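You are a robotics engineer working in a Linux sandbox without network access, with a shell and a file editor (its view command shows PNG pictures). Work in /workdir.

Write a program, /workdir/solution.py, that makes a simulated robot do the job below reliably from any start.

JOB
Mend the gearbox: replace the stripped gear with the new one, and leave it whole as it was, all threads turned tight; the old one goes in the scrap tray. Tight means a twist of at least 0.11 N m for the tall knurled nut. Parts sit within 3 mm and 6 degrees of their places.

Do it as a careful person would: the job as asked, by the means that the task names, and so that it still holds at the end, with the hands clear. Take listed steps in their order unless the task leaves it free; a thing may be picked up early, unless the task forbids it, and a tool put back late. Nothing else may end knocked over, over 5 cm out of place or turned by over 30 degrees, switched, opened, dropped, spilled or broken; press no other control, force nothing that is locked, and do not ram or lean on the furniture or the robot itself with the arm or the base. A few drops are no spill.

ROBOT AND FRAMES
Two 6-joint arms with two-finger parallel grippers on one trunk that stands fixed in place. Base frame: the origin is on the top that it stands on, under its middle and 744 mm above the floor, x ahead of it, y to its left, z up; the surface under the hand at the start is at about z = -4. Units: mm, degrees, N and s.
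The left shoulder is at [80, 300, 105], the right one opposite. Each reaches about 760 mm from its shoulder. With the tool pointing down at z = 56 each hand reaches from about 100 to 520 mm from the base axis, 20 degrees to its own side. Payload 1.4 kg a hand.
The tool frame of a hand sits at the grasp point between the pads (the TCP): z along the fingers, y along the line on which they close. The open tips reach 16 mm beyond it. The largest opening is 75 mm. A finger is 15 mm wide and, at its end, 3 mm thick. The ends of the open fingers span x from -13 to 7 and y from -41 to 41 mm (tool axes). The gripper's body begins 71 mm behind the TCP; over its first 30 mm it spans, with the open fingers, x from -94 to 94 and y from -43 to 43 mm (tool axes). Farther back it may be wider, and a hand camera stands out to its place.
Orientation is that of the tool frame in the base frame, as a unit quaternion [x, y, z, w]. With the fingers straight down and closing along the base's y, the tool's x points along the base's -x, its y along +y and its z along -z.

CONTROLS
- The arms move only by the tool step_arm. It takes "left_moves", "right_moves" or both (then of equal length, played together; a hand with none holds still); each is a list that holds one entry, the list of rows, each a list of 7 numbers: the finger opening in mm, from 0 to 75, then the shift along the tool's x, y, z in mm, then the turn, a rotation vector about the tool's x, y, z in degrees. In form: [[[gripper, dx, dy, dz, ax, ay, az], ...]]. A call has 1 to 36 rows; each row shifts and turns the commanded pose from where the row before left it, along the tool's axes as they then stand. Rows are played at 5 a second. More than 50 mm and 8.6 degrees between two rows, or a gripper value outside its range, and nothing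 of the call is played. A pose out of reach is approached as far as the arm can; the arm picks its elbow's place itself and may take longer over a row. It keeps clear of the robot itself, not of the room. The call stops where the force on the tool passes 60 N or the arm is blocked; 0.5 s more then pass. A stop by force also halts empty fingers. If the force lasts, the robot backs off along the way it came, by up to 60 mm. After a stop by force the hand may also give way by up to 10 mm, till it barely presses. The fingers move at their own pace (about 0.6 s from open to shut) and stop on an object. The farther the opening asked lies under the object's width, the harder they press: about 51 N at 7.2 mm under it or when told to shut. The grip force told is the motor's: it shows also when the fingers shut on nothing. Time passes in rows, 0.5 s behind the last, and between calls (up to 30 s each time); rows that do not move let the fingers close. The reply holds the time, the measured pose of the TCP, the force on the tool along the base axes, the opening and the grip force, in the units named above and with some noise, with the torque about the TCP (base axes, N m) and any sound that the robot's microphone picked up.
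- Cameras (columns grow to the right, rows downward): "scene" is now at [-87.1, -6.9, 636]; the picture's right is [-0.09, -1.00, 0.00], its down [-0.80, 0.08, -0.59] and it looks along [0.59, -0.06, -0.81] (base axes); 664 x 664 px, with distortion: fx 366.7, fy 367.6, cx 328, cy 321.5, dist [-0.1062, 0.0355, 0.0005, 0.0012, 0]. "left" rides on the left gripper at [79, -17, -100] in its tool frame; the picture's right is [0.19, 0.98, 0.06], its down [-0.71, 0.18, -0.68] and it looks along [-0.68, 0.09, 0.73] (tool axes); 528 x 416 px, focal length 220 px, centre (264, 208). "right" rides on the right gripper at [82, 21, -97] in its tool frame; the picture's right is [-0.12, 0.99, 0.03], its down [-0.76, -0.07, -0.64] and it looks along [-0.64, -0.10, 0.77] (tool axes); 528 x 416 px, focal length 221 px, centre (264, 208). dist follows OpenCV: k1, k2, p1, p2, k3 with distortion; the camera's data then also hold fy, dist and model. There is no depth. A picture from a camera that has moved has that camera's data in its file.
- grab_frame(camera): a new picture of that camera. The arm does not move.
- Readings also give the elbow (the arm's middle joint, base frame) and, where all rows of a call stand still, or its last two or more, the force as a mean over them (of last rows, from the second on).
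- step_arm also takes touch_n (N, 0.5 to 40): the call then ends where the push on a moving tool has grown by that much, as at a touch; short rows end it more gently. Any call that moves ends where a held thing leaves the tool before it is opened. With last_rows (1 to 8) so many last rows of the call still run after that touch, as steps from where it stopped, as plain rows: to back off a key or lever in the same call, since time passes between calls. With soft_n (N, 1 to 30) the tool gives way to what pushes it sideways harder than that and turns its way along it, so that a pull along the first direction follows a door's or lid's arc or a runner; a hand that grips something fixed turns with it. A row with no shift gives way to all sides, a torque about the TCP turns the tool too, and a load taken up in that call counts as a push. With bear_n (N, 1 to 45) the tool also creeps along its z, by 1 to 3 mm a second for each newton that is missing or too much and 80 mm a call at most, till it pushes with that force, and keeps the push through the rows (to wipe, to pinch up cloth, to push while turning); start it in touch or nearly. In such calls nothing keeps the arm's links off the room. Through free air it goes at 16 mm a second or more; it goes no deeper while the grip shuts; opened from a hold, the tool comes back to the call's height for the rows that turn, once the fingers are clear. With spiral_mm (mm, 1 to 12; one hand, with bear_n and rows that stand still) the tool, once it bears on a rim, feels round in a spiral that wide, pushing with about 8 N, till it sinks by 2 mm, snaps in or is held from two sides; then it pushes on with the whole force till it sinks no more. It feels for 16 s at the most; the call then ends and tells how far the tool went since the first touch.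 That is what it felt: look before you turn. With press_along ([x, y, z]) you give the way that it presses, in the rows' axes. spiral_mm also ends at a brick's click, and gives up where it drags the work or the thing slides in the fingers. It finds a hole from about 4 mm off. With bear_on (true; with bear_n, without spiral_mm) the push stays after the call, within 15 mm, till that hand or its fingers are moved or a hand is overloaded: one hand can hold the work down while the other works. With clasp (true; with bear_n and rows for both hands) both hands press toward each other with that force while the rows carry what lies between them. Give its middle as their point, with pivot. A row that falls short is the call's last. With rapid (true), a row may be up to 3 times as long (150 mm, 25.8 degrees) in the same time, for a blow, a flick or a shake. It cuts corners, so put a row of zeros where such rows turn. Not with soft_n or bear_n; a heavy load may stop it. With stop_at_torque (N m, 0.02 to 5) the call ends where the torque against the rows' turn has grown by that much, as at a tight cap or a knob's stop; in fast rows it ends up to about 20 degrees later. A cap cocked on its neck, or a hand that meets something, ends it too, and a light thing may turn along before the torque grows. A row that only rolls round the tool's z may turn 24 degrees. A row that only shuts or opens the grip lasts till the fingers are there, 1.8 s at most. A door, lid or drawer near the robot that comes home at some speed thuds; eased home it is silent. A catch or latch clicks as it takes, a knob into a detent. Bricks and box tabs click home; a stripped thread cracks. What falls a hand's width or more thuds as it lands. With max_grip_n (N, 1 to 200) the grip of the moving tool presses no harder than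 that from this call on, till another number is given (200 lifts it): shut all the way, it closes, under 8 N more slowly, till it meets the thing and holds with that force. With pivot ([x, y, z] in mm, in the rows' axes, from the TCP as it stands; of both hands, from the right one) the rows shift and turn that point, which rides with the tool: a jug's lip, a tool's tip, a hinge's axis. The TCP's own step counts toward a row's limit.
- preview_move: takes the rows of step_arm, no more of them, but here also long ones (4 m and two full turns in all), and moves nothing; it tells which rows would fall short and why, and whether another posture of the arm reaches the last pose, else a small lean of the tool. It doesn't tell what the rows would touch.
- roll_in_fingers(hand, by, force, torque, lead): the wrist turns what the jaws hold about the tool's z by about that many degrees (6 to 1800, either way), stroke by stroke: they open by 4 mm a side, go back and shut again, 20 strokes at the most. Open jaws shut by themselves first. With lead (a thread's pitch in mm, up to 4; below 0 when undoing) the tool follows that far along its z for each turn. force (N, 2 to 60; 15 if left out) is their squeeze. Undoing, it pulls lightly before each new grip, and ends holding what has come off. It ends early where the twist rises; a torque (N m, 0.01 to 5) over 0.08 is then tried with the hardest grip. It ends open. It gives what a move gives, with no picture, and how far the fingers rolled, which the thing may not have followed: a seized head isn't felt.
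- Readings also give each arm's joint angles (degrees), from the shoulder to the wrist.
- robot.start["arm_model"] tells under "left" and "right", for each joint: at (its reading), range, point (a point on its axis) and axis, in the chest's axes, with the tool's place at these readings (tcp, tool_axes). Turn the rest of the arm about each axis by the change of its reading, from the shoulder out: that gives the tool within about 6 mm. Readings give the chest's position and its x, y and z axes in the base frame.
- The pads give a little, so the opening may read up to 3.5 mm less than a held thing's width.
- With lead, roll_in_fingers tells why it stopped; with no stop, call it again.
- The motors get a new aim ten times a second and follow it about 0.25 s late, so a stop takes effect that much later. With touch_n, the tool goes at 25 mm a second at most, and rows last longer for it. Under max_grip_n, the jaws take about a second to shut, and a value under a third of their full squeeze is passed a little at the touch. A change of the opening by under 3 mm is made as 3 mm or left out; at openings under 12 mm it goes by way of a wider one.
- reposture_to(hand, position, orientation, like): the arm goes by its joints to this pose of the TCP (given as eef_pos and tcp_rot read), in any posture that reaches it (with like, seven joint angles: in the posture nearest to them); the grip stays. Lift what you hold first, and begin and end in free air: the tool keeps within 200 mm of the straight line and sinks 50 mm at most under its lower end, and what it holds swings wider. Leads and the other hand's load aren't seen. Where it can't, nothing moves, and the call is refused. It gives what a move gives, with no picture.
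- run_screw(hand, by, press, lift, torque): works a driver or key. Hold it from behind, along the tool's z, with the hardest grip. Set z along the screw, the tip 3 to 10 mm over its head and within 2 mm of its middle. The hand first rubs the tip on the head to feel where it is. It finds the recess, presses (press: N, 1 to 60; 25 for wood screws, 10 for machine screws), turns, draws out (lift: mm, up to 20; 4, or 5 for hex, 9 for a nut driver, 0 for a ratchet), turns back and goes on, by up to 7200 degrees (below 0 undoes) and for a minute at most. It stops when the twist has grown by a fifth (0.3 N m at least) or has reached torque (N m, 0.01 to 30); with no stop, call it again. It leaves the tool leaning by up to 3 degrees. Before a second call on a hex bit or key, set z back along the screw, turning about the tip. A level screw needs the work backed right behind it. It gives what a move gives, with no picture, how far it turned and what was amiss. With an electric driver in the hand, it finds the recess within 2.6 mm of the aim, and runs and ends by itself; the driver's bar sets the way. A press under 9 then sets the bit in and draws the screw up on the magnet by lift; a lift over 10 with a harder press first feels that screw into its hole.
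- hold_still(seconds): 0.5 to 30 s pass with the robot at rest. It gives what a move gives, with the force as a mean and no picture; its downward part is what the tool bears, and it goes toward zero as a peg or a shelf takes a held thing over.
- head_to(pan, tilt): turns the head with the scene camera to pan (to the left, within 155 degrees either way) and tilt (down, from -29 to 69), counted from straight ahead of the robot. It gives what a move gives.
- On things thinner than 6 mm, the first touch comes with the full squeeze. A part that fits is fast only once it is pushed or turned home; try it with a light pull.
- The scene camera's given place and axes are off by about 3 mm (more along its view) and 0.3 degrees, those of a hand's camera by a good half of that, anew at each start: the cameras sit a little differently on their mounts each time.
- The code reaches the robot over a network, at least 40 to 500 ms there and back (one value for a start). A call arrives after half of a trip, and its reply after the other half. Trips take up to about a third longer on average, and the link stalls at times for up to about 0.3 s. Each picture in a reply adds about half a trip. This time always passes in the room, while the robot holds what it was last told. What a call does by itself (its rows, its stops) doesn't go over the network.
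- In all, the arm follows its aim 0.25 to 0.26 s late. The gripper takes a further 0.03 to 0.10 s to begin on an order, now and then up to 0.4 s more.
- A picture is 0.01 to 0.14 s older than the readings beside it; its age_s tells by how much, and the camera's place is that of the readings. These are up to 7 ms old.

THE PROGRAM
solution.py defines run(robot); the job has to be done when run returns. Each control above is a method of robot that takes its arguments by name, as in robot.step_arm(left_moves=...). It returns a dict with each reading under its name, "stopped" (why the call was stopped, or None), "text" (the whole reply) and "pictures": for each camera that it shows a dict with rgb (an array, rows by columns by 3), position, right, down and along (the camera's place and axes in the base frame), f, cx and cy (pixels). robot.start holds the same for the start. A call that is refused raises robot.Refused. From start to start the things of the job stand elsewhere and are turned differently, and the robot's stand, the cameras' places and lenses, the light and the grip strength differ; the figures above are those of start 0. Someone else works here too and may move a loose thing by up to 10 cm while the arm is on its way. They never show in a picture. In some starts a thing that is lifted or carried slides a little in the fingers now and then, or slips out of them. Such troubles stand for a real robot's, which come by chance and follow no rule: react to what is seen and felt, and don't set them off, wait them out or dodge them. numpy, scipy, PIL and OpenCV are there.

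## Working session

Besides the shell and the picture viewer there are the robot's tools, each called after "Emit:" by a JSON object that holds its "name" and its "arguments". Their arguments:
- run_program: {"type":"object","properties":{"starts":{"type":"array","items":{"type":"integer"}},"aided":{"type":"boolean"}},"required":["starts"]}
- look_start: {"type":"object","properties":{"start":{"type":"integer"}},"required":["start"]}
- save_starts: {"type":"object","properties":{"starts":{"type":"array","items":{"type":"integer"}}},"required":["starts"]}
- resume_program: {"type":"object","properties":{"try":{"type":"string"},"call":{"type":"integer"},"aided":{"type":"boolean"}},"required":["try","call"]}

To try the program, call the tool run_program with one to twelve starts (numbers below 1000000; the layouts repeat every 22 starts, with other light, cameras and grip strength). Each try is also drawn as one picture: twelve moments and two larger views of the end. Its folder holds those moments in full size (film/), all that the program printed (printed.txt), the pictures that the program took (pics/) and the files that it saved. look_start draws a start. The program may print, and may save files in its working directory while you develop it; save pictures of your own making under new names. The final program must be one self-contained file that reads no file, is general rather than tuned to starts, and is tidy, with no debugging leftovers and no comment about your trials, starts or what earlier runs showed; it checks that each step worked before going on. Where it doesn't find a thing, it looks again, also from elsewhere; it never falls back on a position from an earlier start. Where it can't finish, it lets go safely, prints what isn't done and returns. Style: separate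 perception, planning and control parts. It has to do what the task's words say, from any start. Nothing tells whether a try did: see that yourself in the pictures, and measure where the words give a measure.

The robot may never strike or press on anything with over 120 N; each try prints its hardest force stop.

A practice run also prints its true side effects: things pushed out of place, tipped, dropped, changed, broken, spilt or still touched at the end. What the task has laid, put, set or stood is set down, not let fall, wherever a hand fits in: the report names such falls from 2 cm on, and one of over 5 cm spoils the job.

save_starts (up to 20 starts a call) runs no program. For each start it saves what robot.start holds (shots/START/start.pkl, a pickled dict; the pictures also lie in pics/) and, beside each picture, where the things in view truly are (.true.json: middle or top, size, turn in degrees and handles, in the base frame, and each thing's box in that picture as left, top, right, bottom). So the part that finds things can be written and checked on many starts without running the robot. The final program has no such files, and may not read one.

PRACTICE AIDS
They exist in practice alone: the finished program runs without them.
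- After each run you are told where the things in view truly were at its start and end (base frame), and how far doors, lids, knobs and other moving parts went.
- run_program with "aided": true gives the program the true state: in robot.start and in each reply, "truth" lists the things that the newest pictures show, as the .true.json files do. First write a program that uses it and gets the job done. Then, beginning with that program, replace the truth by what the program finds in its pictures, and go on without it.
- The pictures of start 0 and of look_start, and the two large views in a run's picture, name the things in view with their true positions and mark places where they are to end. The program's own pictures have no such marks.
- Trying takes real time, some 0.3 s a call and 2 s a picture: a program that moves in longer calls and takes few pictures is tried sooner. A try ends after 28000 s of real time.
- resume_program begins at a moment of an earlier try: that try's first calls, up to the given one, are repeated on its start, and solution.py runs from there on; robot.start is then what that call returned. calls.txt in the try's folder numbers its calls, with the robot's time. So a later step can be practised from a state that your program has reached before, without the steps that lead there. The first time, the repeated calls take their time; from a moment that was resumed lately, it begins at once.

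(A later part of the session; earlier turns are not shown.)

```bash
cd /workdir && ls && wc -l src/* dev/*.py && cat build.sh && cat src/70_arm.py
```

```text
build.sh
dev
pics
runs
shots
solution.py
src
start0
   255 src/10_geometry.py
    74 src/20_models.py
   150 src/25_bench.py
   235 src/30_vision.py
   121 src/40_survey.py
   126 src/45_parts.py
   132 src/50_kinematics.py
    46 src/55_tracking.py
   314 src/60_planning.py
   171 src/70_arm.py
   161 src/75_scout.py
   267 src/80_skills.py
    37 src/90_job.py
    21 dev/ba0.py
    76 dev/debug.py
     9 dev/ed.py
    37 dev/exp1.py
    27 dev/exp2.py
    42 dev/exp3.py
    44 dev/exp4.py
    99 dev/exp_base.py
    37 dev/fit2.py
    25 dev/fit3.py
    34 dev/fit4.py
    43 dev/fitfing.py
    37 dev/fitkin.py
    51 dev/fitkin2.py
    69 dev/fitmodel.py
    26 dev/fitsag.py
    15 dev/grid.py
    48 dev/kin.py
    45 dev/lib.py
    14 dev/mont.py
    10 dev/sights.py
    14 dev/t.py
    15 dev/t_survey.py
     9 dev/v.py
    15 dev/zoom.py
  2951 total
#!/bin/bash
# usage: build.sh [extra files]
cd /workdir; python - "$@" <<'P'
import glob,sys
open('solution.py','w').write('\n\n'.join(open(f).read() for f in sorted(glob.glob('src/*.py')))+''.join(open(f).read() for f in sys.argv[1:]))
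P
python -m pyflakes solution.py 2>/dev/null; python -c "import ast;ast.parse(open('/workdir/solution.py').read())"; wc -l solution.py
# =====================================================================================
# Control: the arms
# =====================================================================================


class Trouble(Exception):
    """A step did not work out."""


class Link:
    """Passes calls to the robot and its readings to the arms."""

    def __init__(self, robot):
        self.robot = robot
        self.arms = [Arm(self, side, robot.start) for side in ("left", "right")]
        self.call("hold_still", seconds=1)
        for arm in self.arms:
            arm.start_afresh()

    def call(self, name, **arguments):
        try:
            reply = getattr(self.robot, name)(**arguments)
        except self.robot.Refused as refusal:
            raise Trouble(f"the robot refused: {refusal}") from refusal
        if "left_eef_pos" in reply:
            for arm in self.arms:
                arm.take(reply)
        return reply

    def picture(self, camera):
        return Picture(self.call("grab_frame", camera=camera)["pictures"][camera])


class Arm:
    """Moves a hand by its true poses, through soft joints that stick."""

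    STIFFNESS = np.array([70, 65, 70, 10, 9, 10.0])  # N m a radian
    STICKING = np.array([0.17, 0.22, 0.15, 0.14, 0.2, 0.24])  # degrees

    def __init__(self, link, side, start):
        self.link, self.side = link, side
        chest = Pose(np.array(start["chest axes"]).T, start["chest position"])
        self.chain = Chain(start["arm_model"][side], chest)
        self.estimate = HandEstimate(self.chain, None)
        self.joints = self.chain.rest
        self.take(start)
        self.estimate.given_mount = self.read.inv @ Picture(start["pictures"][side]).pose
        self.calibrated, self.fixes = False, 0
        self.opening = WIDE_OPEN
        self.start_afresh()
        self._rest = eased_joints(self, self.tool.shifted([-20, 0, 50]))

    def take(self, reply):
        def reading(name):
            return reply[f"{self.side}_{name}"]
        self.read = Pose(Rotation.from_quat(reading("tcp_rot")).as_matrix(), reading("eef_pos"))
        coarse = np.array(reading("joint angles"), float)[Chain.USED]
        joints = self.chain.inverse(self.read, coarse)
        self._note(coarse if joints is None else joints)
        self.width, self.torque = reading("width"), np.array(reading("wrist_torque"))

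    def take_camera(self, camera):
        """A picture's own data tell where the motors had got to by then."""
        joints = self.chain.inverse(camera @ self.estimate.given_mount.inv, self.joints)
        if joints is not None:
            self._note(joints)

    def _note(self, joints):
        self.estimate.moved(joints - self.joints)
        self.joints = joints

    def start_afresh(self):
        """Take it that the robot's command is now where the hand stands."""
        self.command, self.target, self.lead, self.rests = self.read, self.joints, np.zeros(6), 0

    @property
    def tool(self):
        return self.estimate.true_tool(self.joints)

    @property
    def aim(self):
        return self.estimate.true_tool(self.target)

    @property
    def rest(self):
        """Where the hand waits, clear of the work."""
        return self.estimate.true_tool(self._rest)

    @property
    def margin(self):
        """The gap to keep from things in passing."""
        return 10 if self.calibrated else 28

    def _play(self, commands, **options):
        """Play a row for each commanded pose, or several where it lies far off."""
        rows = []
        for command in commands:
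            start, change = self.command, self.command.change_to(command)
            count = int(max(np.linalg.norm(change[:3]) / 48, np.linalg.norm(change[3:]) / 25)) + 1
            for index in range(count):
                pose = start.nudged(change * (index + 1) / count)
                step, self.command = self.command.inv @ pose, pose
                rows.append([float(v) for v in (self.opening, *step.p, *turn_vector(step.R))])
        for first in range(0, len(rows), 36):
            part = rows[first:first + 36]
            quick = {"rapid": True} if max(np.linalg.norm(r[4:]) for r in part) > 8.5 else {}
            reply = self.link.call("step_arm", **{f"{self.side}_moves": [part]}, **quick, **options)
            if reply["stopped"] or "out of reach" in reply["text"]:
                self.start_afresh()
                raise Trouble(f"the {self.side} hand stopped: {reply['stopped'] or 'out of reach'}")

    def follow(self, path, push=0.0, free=True):
        """Go through these joint angles, pressing down with push (N).

        In free air, where the hand comes to rest shows where its command truly lies."""
        commands, before = [], self.joints
        slack, backlash = self.estimate.slack, self.estimate.BACKLASH
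        for joints in path:
            slack = np.clip(slack - 4 * (joints - before), -backlash, backlash)
            self.lead = np.clip(self.lead + 4 * (joints - before), -self.STICKING, self.STICKING)
            self.target = joints + self.estimate.slack - slack
            levers = np.degrees(self.chain.slopes(joints)[1][2]) / 1000
            aimed = self.target + self.lead - np.degrees(levers * push / self.STIFFNESS)
            aimed = np.clip(aimed, self.chain.low + 0.6, self.chain.high - 0.6)
            commands.append(self.chain.forward(aimed)[0])
            before = joints
        self._play(commands)
        if free:
            self.rests += 1
            miss = self.chain.forward(self.target)[0].change_to(self.read)
            self.command = self.command.nudged(miss * max(1 / self.rests, 0.3))

    def go_through(self, poses, **how):
        path = [self.target]
        for pose in poses:
            path.append(eased_joints(self, pose, path[-1]))
            if self.chain.room(path[-1]) < -3:
                raise Trouble(f"the {self.side} hand doesn't reach where it has to go")
        self.follow(path[1:], **how)

    def move(self, goal, step=6.0, **how):
        """Go straight to a pose, by rows of that many mm."""
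        start = self.aim
        change = start.change_to(goal)
        count = int(max(np.linalg.norm(change[:3]) / step, np.linalg.norm(change[3:]) / 8)) + 1
        self.go_through([start.nudged(change * (k + 1) / count) for k in range(count)], **how)

    def settle(self, goal, within=0.45, tries=7):
        """Come to rest closely on a pose in free air."""
        for _ in range(tries):
            miss = self.tool.change_to(goal)
            if np.linalg.norm(miss * [1, 1, 0.5, 0.4, 0.4, 0.3]) < within:
                break
            self.move(goal)

    def lower(self, goal, lag):
        """Sink to a pose and on, till the hand lags so far; returns how high above it that is."""
        for height in np.arange((self.aim.p - goal.p)[2] - 3, -18, -3):
            self.move(goal.shifted(Z * height), step=1.6, free=False)
            if (self.tool.p - self.aim.p)[2] > lag:
                break
        return (self.tool.p - goal.p)[2]

    def relax(self):
        """Stop pressing on what the hand touches."""
        self.follow([self.joints], free=False)

    def grip(self, opening):
        if opening != self.opening:
            self.opening = opening
            self._play([self.command] * 2, max_grip_n=200)
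```

```bash
cd /workdir && cat src/60_planning.py
```

```text
# =====================================================================================
# Planning
# =====================================================================================
# A grip is the tool's pose in a part's frame. Its lean is about the line on which the
# fingers close, so the pads stay flat on the part. A roll counts from the way to the arm's base.

DOWN = np.diag([1.0, -1, -1])
WIDE_OPEN, SPARE_OPENING = 75, 13
ROLLS = range(-120, 121, 15)
SQUARE = 25   # a grip that leans no more than this will do to fit a part
DETOUR = 20   # the cost of having to put a part down on its way
SIDEWAYS = 360  # the arms hide what lies beyond them, so the hands stay within this y


def grip_on(part, azimuth, lean):
    R = turn(Z * azimuth) @ DOWN @ turn(Y * lean)
    return Pose(R, part.handle(R @ Z)[0] * part.bench.scale - R @ Z * (TIP - PAD))


def lean_of(tool):
    return angle_between(tool.R @ Z, -Z)


def width_in(part, grip):
    return part.handle(grip.R @ Z)[1] * part.bench.scale


def opening_for(part, grip):
    return round(width_in(part, grip) + SPARE_OPENING)


def roll_of(arm, tool):
    return wrap(heading(tool.R @ Y) + 90 - heading(arm.chain.base - tool.p))


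def spins(part, pose):
    """All the ways of having a part at a pose that look alike."""
    return [pose @ upright((0, 0, 0), yaw) for yaw in (range(0, 360, 20) if part.round else [0])]


def penalty(value, least, ample):
    return np.inf if value < least else 2 * (max(ample - value, 0) / (ample - least)) ** 2


def cheapest(options, cost_of, patience=40):
    """The option whose own price plus its cost is lowest, or None; options are (price, option)."""
    least, best = np.inf, None
    for price, option in sorted(options, key=lambda entry: entry[0]):
        patience -= least < DETOUR
        if price + 0.1 > least or patience < 0:
            break
        total = price + cost_of(option)
        if total < least:
            least, best = total, option
    return best


def eased_joints(arm, tool, near=None):
    """Joint angles for a pose; where the wrist falls short of it, the fingers lean outward."""
    outward = np.cross(level(heading(tool.p - arm.chain.base)), Z)
    for _ in range(16):
        joints = arm.estimate.joints_for(tool, near)
        excess = 10 if joints is None else joints[3] - (arm.chain.high[3] - 2)
        if excess < 0.2:
            break
        tool = tool.nudged(np.r_[0, 0, 0, outward * excess * 0.6])
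    return joints


class Planner:
    """Chooses hands, grips, places and ways that the arms reach and that keep clear of things."""

    def __init__(self, bench, arms):
        self.bench, self.arms = bench, arms

    def _clearances(self, arm, joints, opening, without):
        """Gaps of the fingers and of the hand behind them, and the hand's gap to the robot."""
        bench, tool = self.bench, arm.estimate.true_tool(joints)
        tips, hand = Body(fingers(opening), tool), Body(PALM + CAMERA_AND_WRIST, tool)
        things = bench.things(without)
        gaps = [min(body.hull[:, 2].min() - bench.table + spare,
                    *(body.gap_to(thing) for thing in things))
                for body, spare in ((tips, 3), (hand, 3))]
        idle = [hand.at(other.rest) for other in self.arms if other is not arm]
        shoulder, elbow, wrist = arm.chain.forward(joints)[1][1:4]
        upper_arm, forearm = np.linspace(shoulder, elbow, 12), np.linspace(elbow, wrist, 12)
        own = min(np.linalg.norm(hand.hull - upper_arm[:, None], axis=2).min() - 40,
                  bench.stand.distance(forearm).min() - 40,
                  SIDEWAYS - abs(tool.p[1]),
                  tips.gap_to(bench.stand) + 15,
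                  *(hand.gap_to(body) for body in [bench.stand] + idle))
        return *gaps, own

    def _from_strange(self, tool):
        """The hand's gap to things of unknown shape, which are taken to narrow upward."""
        points = Body(PALM + CAMERA_AND_WRIST, tool).hull
        heights = points[:, 2] - self.bench.table
        return (self.bench.floor_plan.from_strange(points) + 0.5 * heights).min()

    def strain(self, arm, tool, opening, without=None, rise=0.0):
        """How awkward a pose is, from which the hand is to rise straight; infinite if impossible."""
        if not 120 < level_distance(tool.p, arm.chain.base) < 640:
            return np.inf
        joints = arm.estimate.joints_for(tool)
        room = arm.chain.room(joints)
        if rise and room > 0:
            raised = arm.estimate.joints_for(tool.shifted(Z * rise), joints)
            room = min(room, arm.chain.room(raised))
        if room < 2.5:
            return np.inf
        tips, hand, own = self._clearances(arm, joints, opening, without)
        return (penalty(room, 2.5, 10) + penalty(tips, 0.5, 3) + penalty(hand, 5, 20)
                + penalty(own, 8, 30) + 4 * penalty(self._from_strange(tool), -25, 25))

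    def placing(self, arm, part, grip, target, rise=0.0):
        """The best way for a part in this grip to be at a target, or None."""
        if lean_of(grip) > SQUARE + 8:
            return None
        options = [(abs(roll_of(arm, pose @ grip)) / 200, pose) for pose in spins(part, target)]
        return cheapest([option for option in options if option[0] < 0.62], lambda pose: self.strain(
            arm, pose @ grip, opening_for(part, grip), part, rise), patience=4)

    def _grips(self, part, pose):
        """Grips on a part at this pose that come from above, with the fingers closing level."""
        down, grips = pose.R.T @ -Z, []
        stands = tilt_of(pose) < 12
        for spin in range(0, 360, 20 if part.round else 180):
            azimuth = spin + (heading(down) if part.round else 0)
            ahead = grip_on(part, azimuth, 0).R.T @ down
            plumb = np.degrees(np.arctan2(ahead[0], ahead[2]))
            if abs(ahead[1]) < (0.25 if part.round else 0.65):
                leans = range(-24, 25, 8) if stands else plumb + np.arange(-39, 40, 3)
                grips += [grip_on(part, azimuth, lean) for lean in leans]
        return grips

    def _tilted(self, grip, tilt):
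        """The attitude that tilts a part so far the way that makes the tool lean less."""
        return turn(unit(np.cross(grip.R @ Z, -Z)) * tilt)

    def _standing_tilt(self, part, grip):
        """The least tilt at which the part can be let go to stand upright, or None."""
        hand = Body(PALM + CAMERA_AND_WRIST, grip).hull
        for tilt in np.linspace(0, part.topples, 5):
            if part.resting(self._tilted(grip, tilt), np.zeros(3))(hand)[:, 2].min() > 2.5:
                return tilt
        return None

    def grasp(self, part, target, active, rise=0.0):
        """The arm and the grip that bring a part to a target, or else to the table on its way."""
        pose, detours = part.pose, {}

        def cost(option):
            arm, grip = option
            lift = part.pin + 4 if part.state == SEATED else 0
            strain = self.strain(arm, pose @ grip, opening_for(part, grip), part, lift)
            if strain == np.inf or target is None or lean_of(grip) > SQUARE:
                return strain
            kind = arm.side, round(grip.R[2, 0], 2), part.round or grip.R[1, 1] > 0
            if kind not in detours:
                placed = self.placing(arm, part, grip, target, rise)
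                detours[kind] = DETOUR if placed is None else self.strain(
                    arm, placed @ grip, opening_for(part, grip), part, rise)
            return strain + detours[kind]

        options = []
        for grip in self._grips(part, pose):
            price = lean_of(grip) / 10
            if lean_of(grip) > SQUARE and self._standing_tilt(part, grip) is None:
                price += 2 * DETOUR
            for arm in self.arms:
                roll = abs(roll_of(arm, pose @ grip))
                if roll < 135:
                    options.append((price + roll / 200 + 2 * (arm is not active), (arm, grip)))
        return cheapest(options, cost)

    def _free_spots(self, part, radius, arms, taken):
        """Spots on bare table that these arms reach, each with its price."""
        bench = self.bench
        spots = table_grid(15, bench.table).reshape(-1, 3)
        spots = spots[bench.floor_plan.bare_round(spots) > radius]
        room = bench.floor_plan.bare_round(spots)
        for body in bench.things(part)[1:] + taken:
            room = np.minimum(room, body.distance(spots + 2 * Z) - 15)
        price = level_distance(spots, part.centre()) / 80 + np.maximum(radius + 25 - room, 0) / 20
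        usable = (room > radius) & (spots[:, 0] > arms[0].chain.base[0])
        for arm in arms:
            reach = level_distance(spots, arm.chain.base)
            usable &= (reach > 195) & (reach < 440)
            price += (np.maximum(np.abs(reach - 310) - 70, 0) / 35) ** 2
        order = np.flatnonzero(usable)[np.argsort(price[usable])][:60]
        return list(zip(price[order], spots[order]))

    def parking(self, arm, part, grip, next_arm):
        """A pose at which to let go of a part on the table, for the next arm to take it from."""
        bench, taken = self.bench, []
        if part is not bench.lid and bench.lid.state == SEATED and bench.old_gear.state == SEATED:
            lid = bench.lid
            taken = [lid.body(lid.resting(lid.pose.R, spot))
                     for _, spot in self._free_spots(lid, lid.radius, [arm], [])[:1]]
        tilt = self._standing_tilt(part, grip)
        stands = tilt is not None
        if not stands:
            tilt = max(part.rests[1], lean_of(grip) - 32)
        opening, options = opening_for(part, grip), []
        radius = part.radius + (15 if part.round else 0) + (15 if tilt else 0)
        attitudes = [part.resting(turn(Z * yaw) @ self._tilted(grip, tilt), np.zeros(3))
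                     for yaw in heading(part.pose.R @ X) + np.arange(0, 360, 30)]
        for price, spot in self._free_spots(part, radius, [arm, next_arm], taken):
            for attitude in attitudes:
                roll = abs(roll_of(arm, attitude.shifted(spot) @ grip))
                if roll < 125:
                    options.append((price + roll / 150, attitude.shifted(spot)))

        def cost(pose):
            strain = self.strain(arm, pose @ grip, opening, part)
            if stands or tilt > part.rests[1] or strain == np.inf:
                return strain
            return strain + min([DETOUR] + [
                self.strain(next_arm, pose @ other, opening, part)
                for other in self._grips(part, pose)
                if lean_of(other) < tilt - 27 and self._standing_tilt(part, other) is not None])

        return cheapest(options, cost)

    def stance(self, nut, active):
        """The arm and a run of grips, turning anticlockwise, with which to turn a nut."""
        best = 60, None
        for arm in sorted(self.arms, key=lambda arm: arm is not active):
            home = heading(nut.seat.inv(arm.chain.base))
            for lean in (0, -6, -12, -18):
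                price, run = 5 * abs(lean) + 80 * (arm is not active), []
                if ROLLS[-1] - ROLLS[0] + 120 - price <= best[0]:
                    break
                for roll in ROLLS:
                    grip = grip_on(nut, home + roll, lean)
                    strain = self.strain(arm, nut.seat @ grip, opening_for(nut, grip), nut, nut.pin)
                    run = run + [grip] if strain < 6 else []
                    merit = (len(run) - 1) * ROLLS.step + 120 - price
                    if len(run) > 4 and merit > best[0]:
                        best = merit, (arm, run)
        return best[1]

    def nearer_arm(self, point, active):
        """The arm to work at a point: the active one, unless the other is much better placed."""
        def awkwardness(arm):
            reach = level_distance(point, arm.chain.base)
            return max(reach - 430, 160 - reach, 0) + 15 * (arm is not active)
        return min(self.arms, key=awkwardness)

    def lookouts(self, arm, point, height, count):
        """Poses of the open hand that look at a point from different sides, in a handy order."""
        def cost(pose):
            joints = eased_joints(arm, pose)
            if arm.chain.room(joints) < 1:
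                return np.inf
            tool = arm.estimate.true_tool(joints)
            camera = tool @ arm.estimate.mount()
            screens = self.bench.frame, Body(fingers(WIDE_OPEN) + PALM, tool)
            sees = angle_between(camera.R @ Z, point - camera.p) < 36 and not any(
                body.hides(camera.p, point[None], 3)[0] for body in screens)
            clear = sees and min(self._clearances(arm, joints, WIDE_OPEN, None)) > arm.margin
            return 0 if clear and self._from_strange(tool) > 0 else np.inf

        home, found = heading(arm.chain.base - point), {}
        above = point + level(home) * max(level_distance(point, arm.chain.base) - 430, 0)
        shifts = [np.zeros(3)] + [level(way) * far for far in (35, 70) for way in range(0, 360, 60)]
        for roll in (60, -60, 0, 100, -100, 30, -30):
            R = turn(Z * (home + roll)) @ DOWN
            pose = cheapest([(rise + np.linalg.norm(shift),
                              Pose(R, above + shift + Z * (height + rise) - 10 * R @ X))
                             for rise in (0, 25, 55, 95) for shift in shifts], cost)
            if pose is not None:
                found[roll] = arm.estimate.true_tool(eased_joints(arm, pose))
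            if len(found) == count:
                break
        return [found[roll] for roll in sorted(found, reverse=bool(roll_of(arm, arm.aim) > 0))]

    def route(self, arm, goal):
        """Joint angles that lead to a pose: up, across as low as is safe, and down."""
        bench, load, start = self.bench, self.bench.load_of(arm), arm.aim

        def lowest(tool):
            bodies = [Body(fingers(arm.opening) + PALM + CAMERA_AND_WRIST, tool)]
            bodies += [load.body(tool @ load.place)] if load else []
            return min(body.hull[:, 2].min() for body in bodies) - bench.table

        def ascent(tool, height):
            rise = max(height - lowest(tool), 0)
            return [eased_joints(arm, tool.shifted(Z * z))
                    for z in np.linspace(0, rise, int(np.ceil(rise / 16)) + 1)]

        def clearance(joints):
            gaps = list(self._clearances(arm, joints, arm.opening, None))
            tool = arm.estimate.true_tool(joints)
            if load:
                body = load.body(tool @ load.place)
                gaps += [body.gap_to(thing) for thing in bench.things() + [bench.stand]]
            return min(*gaps, max(self._from_strange(tool) + 20, 1))

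        best = -np.inf, None
        near = level_distance(start.p, goal.p) < 30
        for height in (0 if near else 42, 75, 105, 120, 140, 170):
            up, down = ascent(start, height), ascent(goal, height)[::-1]
            if min(arm.chain.room(joints) for joints in up + down) < -3:
                continue
            count = int(np.abs((down[0] - up[-1]) / [4, 4, 4, 6, 6, 14]).max()) + 1
            across = list(np.linspace(up[-1], down[0], count + 1))
            gaps = [clearance(joints) for joints in across]
            gap = min(gaps) if np.argmin(gaps) else max(gaps[0], 1)
            if gap > best[0] + 1:
                best = gap, up[1:] + across[1:] + down[1:] + down[-1:]
            if gap > arm.margin:
                break
        return best[1] if best[0] > 0 else None
```

```bash
cd /workdir && cat src/80_skills.py src/90_job.py
```

```text
# =====================================================================================
# Control: handling the parts
# =====================================================================================

TIGHT = 0.11          # N m
TWIST_MARGIN = 0.08   # N m, for the noise of the reading
# Where to try a part that doesn't go on its pin, along the tool's x and y.
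PECKS = [(0, 0), (0, 0), (2, 0), (-2, 0), (0, 2), (0, -2), (3.8, 0), (0, 0), (-3.8, 0),
         (2.4, 2), (-2.4, 2), (2.4, -2), (-2.4, -2)]


class Mechanic:
    """Takes, puts, fits and turns the parts, and checks each time that it worked."""

    def __init__(self, link, bench):
        self.bench = bench
        self.planner = Planner(bench, link.arms)
        self.scout = Scout(link, bench, self.planner)

    @property
    def arm(self):
        return self.scout.arm

    def _close_on(self, part, grip):
        self.arm.grip(0)
        if not -4.5 < self.arm.width - width_in(part, grip) < 3:
            self.arm.grip(opening_for(part, grip))
            part.lose()
            raise Trouble(f"the fingers didn't close on the {part.name}")

    def take(self, part, target=None, rise=0.0):
        """Pick a part up, if possible with a grip that can bring it to the target."""
        if part.state == LOST:
            self.scout.find(part)
        plan = self.planner.grasp(part, target, self.arm, rise)
        if plan is None:
            part.lose()
            raise Trouble(f"no hand gets at the {part.name}")
        arm, grip = plan
        if not arm.calibrated:
            self.scout.use(arm)
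            return self.take(part, target, rise)
        self.scout.use(arm)
        back = Pose(p=-Z * (22 if lean_of(grip) <= SQUARE else 32))
        self.scout.travel(part.pose @ grip @ back)
        if part.state == SEATED:
            self.scout.look()
        else:
            part.put(LOOSE, self.scout.confirm(part, doubt_of(3, 0.4, 0.2, 3)))
            if np.linalg.norm(arm.aim.change_to(part.pose @ grip @ back)) > 5:
                self.scout.use(arm)
                self.scout.travel(part.pose @ grip @ back)
        arm.grip(opening_for(part, grip))
        arm.settle(part.pose @ grip @ Pose(p=-13 * Z), within=1)
        arm.move(part.pose @ grip, step=3, free=False)
        if np.linalg.norm(arm.tool.p - arm.aim.p) > 4:
            part.lose()
            raise Trouble(f"the fingers met something on their way to the {part.name}")
        arm.settle(part.pose @ grip, within=0.5, tries=4)
        self._close_on(part, grip)
        lift = part.pin + 12 if part.state == SEATED else 14
        along_pads = (arm.tool.inv(part.pose(grip.p))) * [1, 0, 1]
        part.put(HELD, arm.tool @ grip.inv.shifted(along_pads), arm)
        arm.move(arm.aim.shifted(Z * lift), step=3, free=False)
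        return None

    def _let_go(self, part, state):
        arm = self.arm
        arm.relax()
        opening = opening_for(part, part.place.inv)
        part.put(state, part.pose)
        arm.grip(opening)
        arm.move((arm.aim @ Pose(p=-16 * Z)).shifted(8 * Z), step=4)

    def _stand(self, part, pose):
        """Lower a held part till the ground under this pose bears it, and let go."""
        tool = pose @ part.place.inv
        self.arm.move(tool.shifted(Z * 12))
        self.arm.settle(tool.shifted(Z * 12), within=1, tries=3)
        if not -12 < self.arm.lower(tool, lag=2.2) < 11:
            raise Trouble(f"the {part.name} didn't meet the ground where it should")
        stands = tilt_of(pose) < 1
        self._let_go(part, LOOSE if stands else LOST)
        if stands:
            part.put(LOOSE, upright(part.pose.p, heading(part.pose.R @ X)))
            part.put(LOOSE, self.scout.confirm(part, doubt_of(2, 0.4, 0.2, 2)))

    def park(self, part, next_arm=None):
        """Stand a part on the table, as near upright as the grip allows."""
        if part.state != HELD:
            self.take(part)
        pose = self.planner.parking(self.arm, part, part.place.inv, next_arm or self.arm)
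        if pose is None:
            raise Trouble(f"there is no room on the table for the {part.name}")
        self.scout.travel((pose @ part.place.inv).shifted(Z * 16))
        self.scout.check_hold(part)
        self._stand(part, pose)

    def _fetch(self, part, target, rise):
        """Get a part into a hand that can have it at the target; returns the pose for it there."""
        for _ in range(6):
            if part.state != HELD:
                self.take(part, target(), rise)
            pose = self.planner.placing(self.arm, part, part.place.inv, target(), rise)
            if pose is not None:
                return pose
            self.park(part, min(self.planner.arms,
                                key=lambda arm: level_distance(arm.chain.base, target().p)))
        raise Trouble(f"no grip on the {part.name} brings it to its place")

    def scrap(self, part):
        """Lay a part in the middle of the tray."""
        bench = self.bench
        pose = self._fetch(part, lambda: bench.tray.pose.shifted(Z * TRAY_FLOOR), 0)
        self.scout.travel((pose @ part.place.inv).shifted(Z * (TRAY_RIM + 15)))
        if not shows_tray(self.scout.check_hold(part), bench, [part.body(), bench.frame]):
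            before = bench.tray.pose.p
            self.scout.find_tray()
            if level_distance(before, bench.tray.pose.p) > 6:
                raise Trouble("the scrap tray has been moved")
            self.scout.travel((pose @ part.place.inv).shifted(Z * (TRAY_RIM + 15)))
        self._stand(part, pose)
        if not bench.in_tray(part):
            raise Trouble(f"the {part.name} isn't in the tray")

    def fit(self, part):
        """Slip a part over its studs or its shaft."""
        if part.state == LOST:
            self.scout.find(part)
        if part.state == SEATED:
            return
        spin = part.seat.inv @ self._fetch(part, lambda: part.seat, part.pin + 4)
        spin, arm = Pose(spin.R), self.arm
        clear, slide = part.pin + 4, 3.0
        self.scout.travel((part.seat @ spin @ part.place.inv).shifted(Z * (clear + 9)))
        for peck in PECKS:
            self.scout.check_hold(part, slide)
            tool = part.seat @ spin @ part.place.inv
            tool = tool.shifted(tool.R[:, :2] @ peck * [1, 1, 0])
            arm.settle(tool.shifted(Z * clear))
            height = arm.lower(tool, lag=3.5)
            if height < part.proud + 2.5:
                break
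            arm.relax()
            arm.move(tool.shifted(Z * (height + part.pin - part.proud)), step=3, free=False)
            part.put(HELD, part.pose.shifted(Z * np.clip(part.pin - height, -8, 0)), arm)
            slide = 0.7 if height > part.pin - 2 else 4.0
        else:
            self.park(part)
            raise Trouble(f"the {part.name} doesn't go on")
        self._let_go(part, LOOSE)
        part.put(LOOSE, part.seat.shifted(Z * part.proud))
        pose = self.scout.confirm(part, doubt_of(0.7, 3, 1, 0.7))
        part.put(SEATED if part.is_on_its_pin(pose) else LOST, pose)
        if part.state != SEATED:
            raise Trouble(f"the {part.name} isn't down in its seat")

    def _stand_over(self, nut, way):
        """Bring the open fingers over a nut; returns the grips of a stroke in that way."""
        self.scout.use(self.arm)
        stance = self.planner.stance(nut, self.arm)
        if stance is None:
            raise Trouble(f"no hand can turn the {nut.name}")
        self.scout.use(stance[0])
        stroke = stance[1][::way]
        nut.place = Pose(p=Z * np.clip(nut.place.p[2], 0, THREAD_LENGTH))
        self.scout.travel((nut.pose @ stroke[0]).shifted(Z * 22))
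        self.scout.look()
        self.arm.grip(opening_for(nut, stroke[0]))
        self.arm.settle((nut.pose @ stroke[0]).shifted(Z * 13), within=1)
        return stroke

    def _take_hold(self, nut, stroke):
        self.arm.settle(nut.pose @ stroke[0], within=0.6, tries=5)
        self._close_on(nut, stroke[0])

    def _turn(self, nut, grips, way, push):
        """Turn a nut through these grips, following its thread."""
        poses = []
        for grip in grips:
            height = nut.place.p[2] + way * PITCH * ROLLS.step / 360
            nut.place = Pose(p=Z * np.clip(height, 0, THREAD_LENGTH))
            poses.append(nut.pose @ grip)
        self.arm.go_through(poses, push=push, free=False)

    def _go_back(self, nut, stroke):
        self.arm.follow([self.arm.target], free=False)
        self.arm.grip(opening_for(nut, stroke[0]))
        self.arm.go_through([nut.pose @ grip for grip in stroke[-2::-1]])

    def unscrew(self, nut):
        """Turn a nut, pulling lightly, till it comes off its stud."""
        stroke = self._stand_over(nut, 1)
        arm = self.arm
        for _ in range(0, 12 * 360, (len(stroke) - 1) * ROLLS.step):
            self._take_hold(nut, stroke)
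            self._turn(nut, stroke + stroke[-1:], 1, push=-7)
            if (arm.tool.p - arm.aim.p)[2] > 5:
                nut.put(HELD, arm.tool @ stroke[-1].inv, arm)
                arm.target = arm.joints
                arm.move((nut.seat @ stroke[-1]).shifted(Z * (nut.pin + 16)), step=4)
                return
            self._go_back(nut, stroke)
        raise Trouble(f"the {nut.name} doesn't come off")

    def tighten(self, nut):
        """Turn a nut down till, twice running, it takes clearly more twist than is asked."""
        stroke = self._stand_over(nut, -1)
        arm, drag, firm = self.arm, [0.05], 0
        for _ in range(0, 12 * 360, (len(stroke) - 1) * ROLLS.step):
            self._take_hold(nut, stroke)
            ahead = stroke[1:]
            while ahead and firm < 2:
                count = 1 if firm else 2
                self._turn(nut, ahead[:count], -1, push=4)
                ahead = ahead[count:]
                twist = arm.torque[2] - min(np.median(drag), 0.1)
                firm = firm + 1 if twist > TIGHT + TWIST_MARGIN else 0
                drag.append(arm.torque[2])
            if firm == 2:
                break
            self._go_back(nut, stroke)
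        arm.follow([arm.target], free=False)
        arm.grip(opening_for(nut, stroke[0]))
        arm.move(arm.aim.shifted(Z * 24), step=4)
        height = nut.seat.inv(self.scout.confirm(nut, doubt_of(0.5, 3, 0.5, 0.5)).p)[2]
        if firm < 2 or height > THREAD_LENGTH - 1:
            raise Trouble(f"the {nut.name} isn't tight on the lid")
        print(f"The {nut.name} is tight, at {twist:.2f} N m.")

    def take_off(self, part):
        """Take a part off the gearbox, and stand it on the table."""
        if part.state == LOST:
            self.scout.find(part)
        if part.state == SEATED and isinstance(part, Nut):
            self.unscrew(part)
        for _ in range(6):
            if part.state == LOST:
                self.scout.find(part)
            if (part.state == LOOSE and tilt_of(part.pose) < 6
                    and self.bench.frame.gap_to(part.body()) > 8):
                return
            self.park(part)
        raise Trouble(f"the {part.name} doesn't stay upright")

    def screw_on(self, nut):
        self.fit(nut)
        self.tighten(nut)

    def recover(self):
        """After trouble: see whether the load is still there, and back away from the work."""
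        arm, load = self.arm, self.bench.load_of(self.arm)
        arm.relax()
        if load and arm.width < width_in(load, load.place.inv) - 6:
            load.lose()
        elif not load and arm.opening == 0:
            arm.grip(round(arm.width) + SPARE_OPENING)
        arm.move(arm.aim.shifted(Z * 25), free=False)
        if not self.bench.load_of(arm):
            arm.grip(max(arm.opening, 30))

    def leave(self):
        """Put down what is held, and take the hands clear."""
        load = self.bench.load_of(self.arm)
        if load:
            self.park(load)
        self.scout.withdraw()
# =====================================================================================
# The job
# =====================================================================================


def attempt(mechanic, action, *arguments, tries=6):
    """Carry out a step, starting it anew after trouble; tells whether it worked."""
    for index in range(tries):
        try:
            if index:
                mechanic.recover()
            action(*arguments)
            return True
        except Trouble as trouble:
            print(f"Trouble: {trouble}.")
    return False


def run(robot):
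    try:
        link = Link(robot)
        bench = survey(link)
    except Trouble as trouble:
        print(f"Nothing is done: {trouble}.")
        return
    mechanic = Mechanic(link, bench)
    steps = [*(("take off", mechanic.take_off, part) for part in (*bench.nuts, bench.lid)),
             ("scrap", mechanic.scrap, bench.old_gear),
             ("fit", mechanic.fit, bench.new_gear),
             ("fit", mechanic.fit, bench.lid),
             *(("screw on", mechanic.screw_on, nut) for nut in bench.nuts[::-1])]
    while steps and attempt(mechanic, *steps[0][1:]):
        steps.pop(0)
    undone = [f"{verb} the {part.name}" for verb, _, part in steps]
    if not attempt(mechanic, mechanic.leave):
        undone.append("take the hands clear")
    print(f"Not done: {', '.join(undone)}." if undone else "The gearbox is mended.")
```

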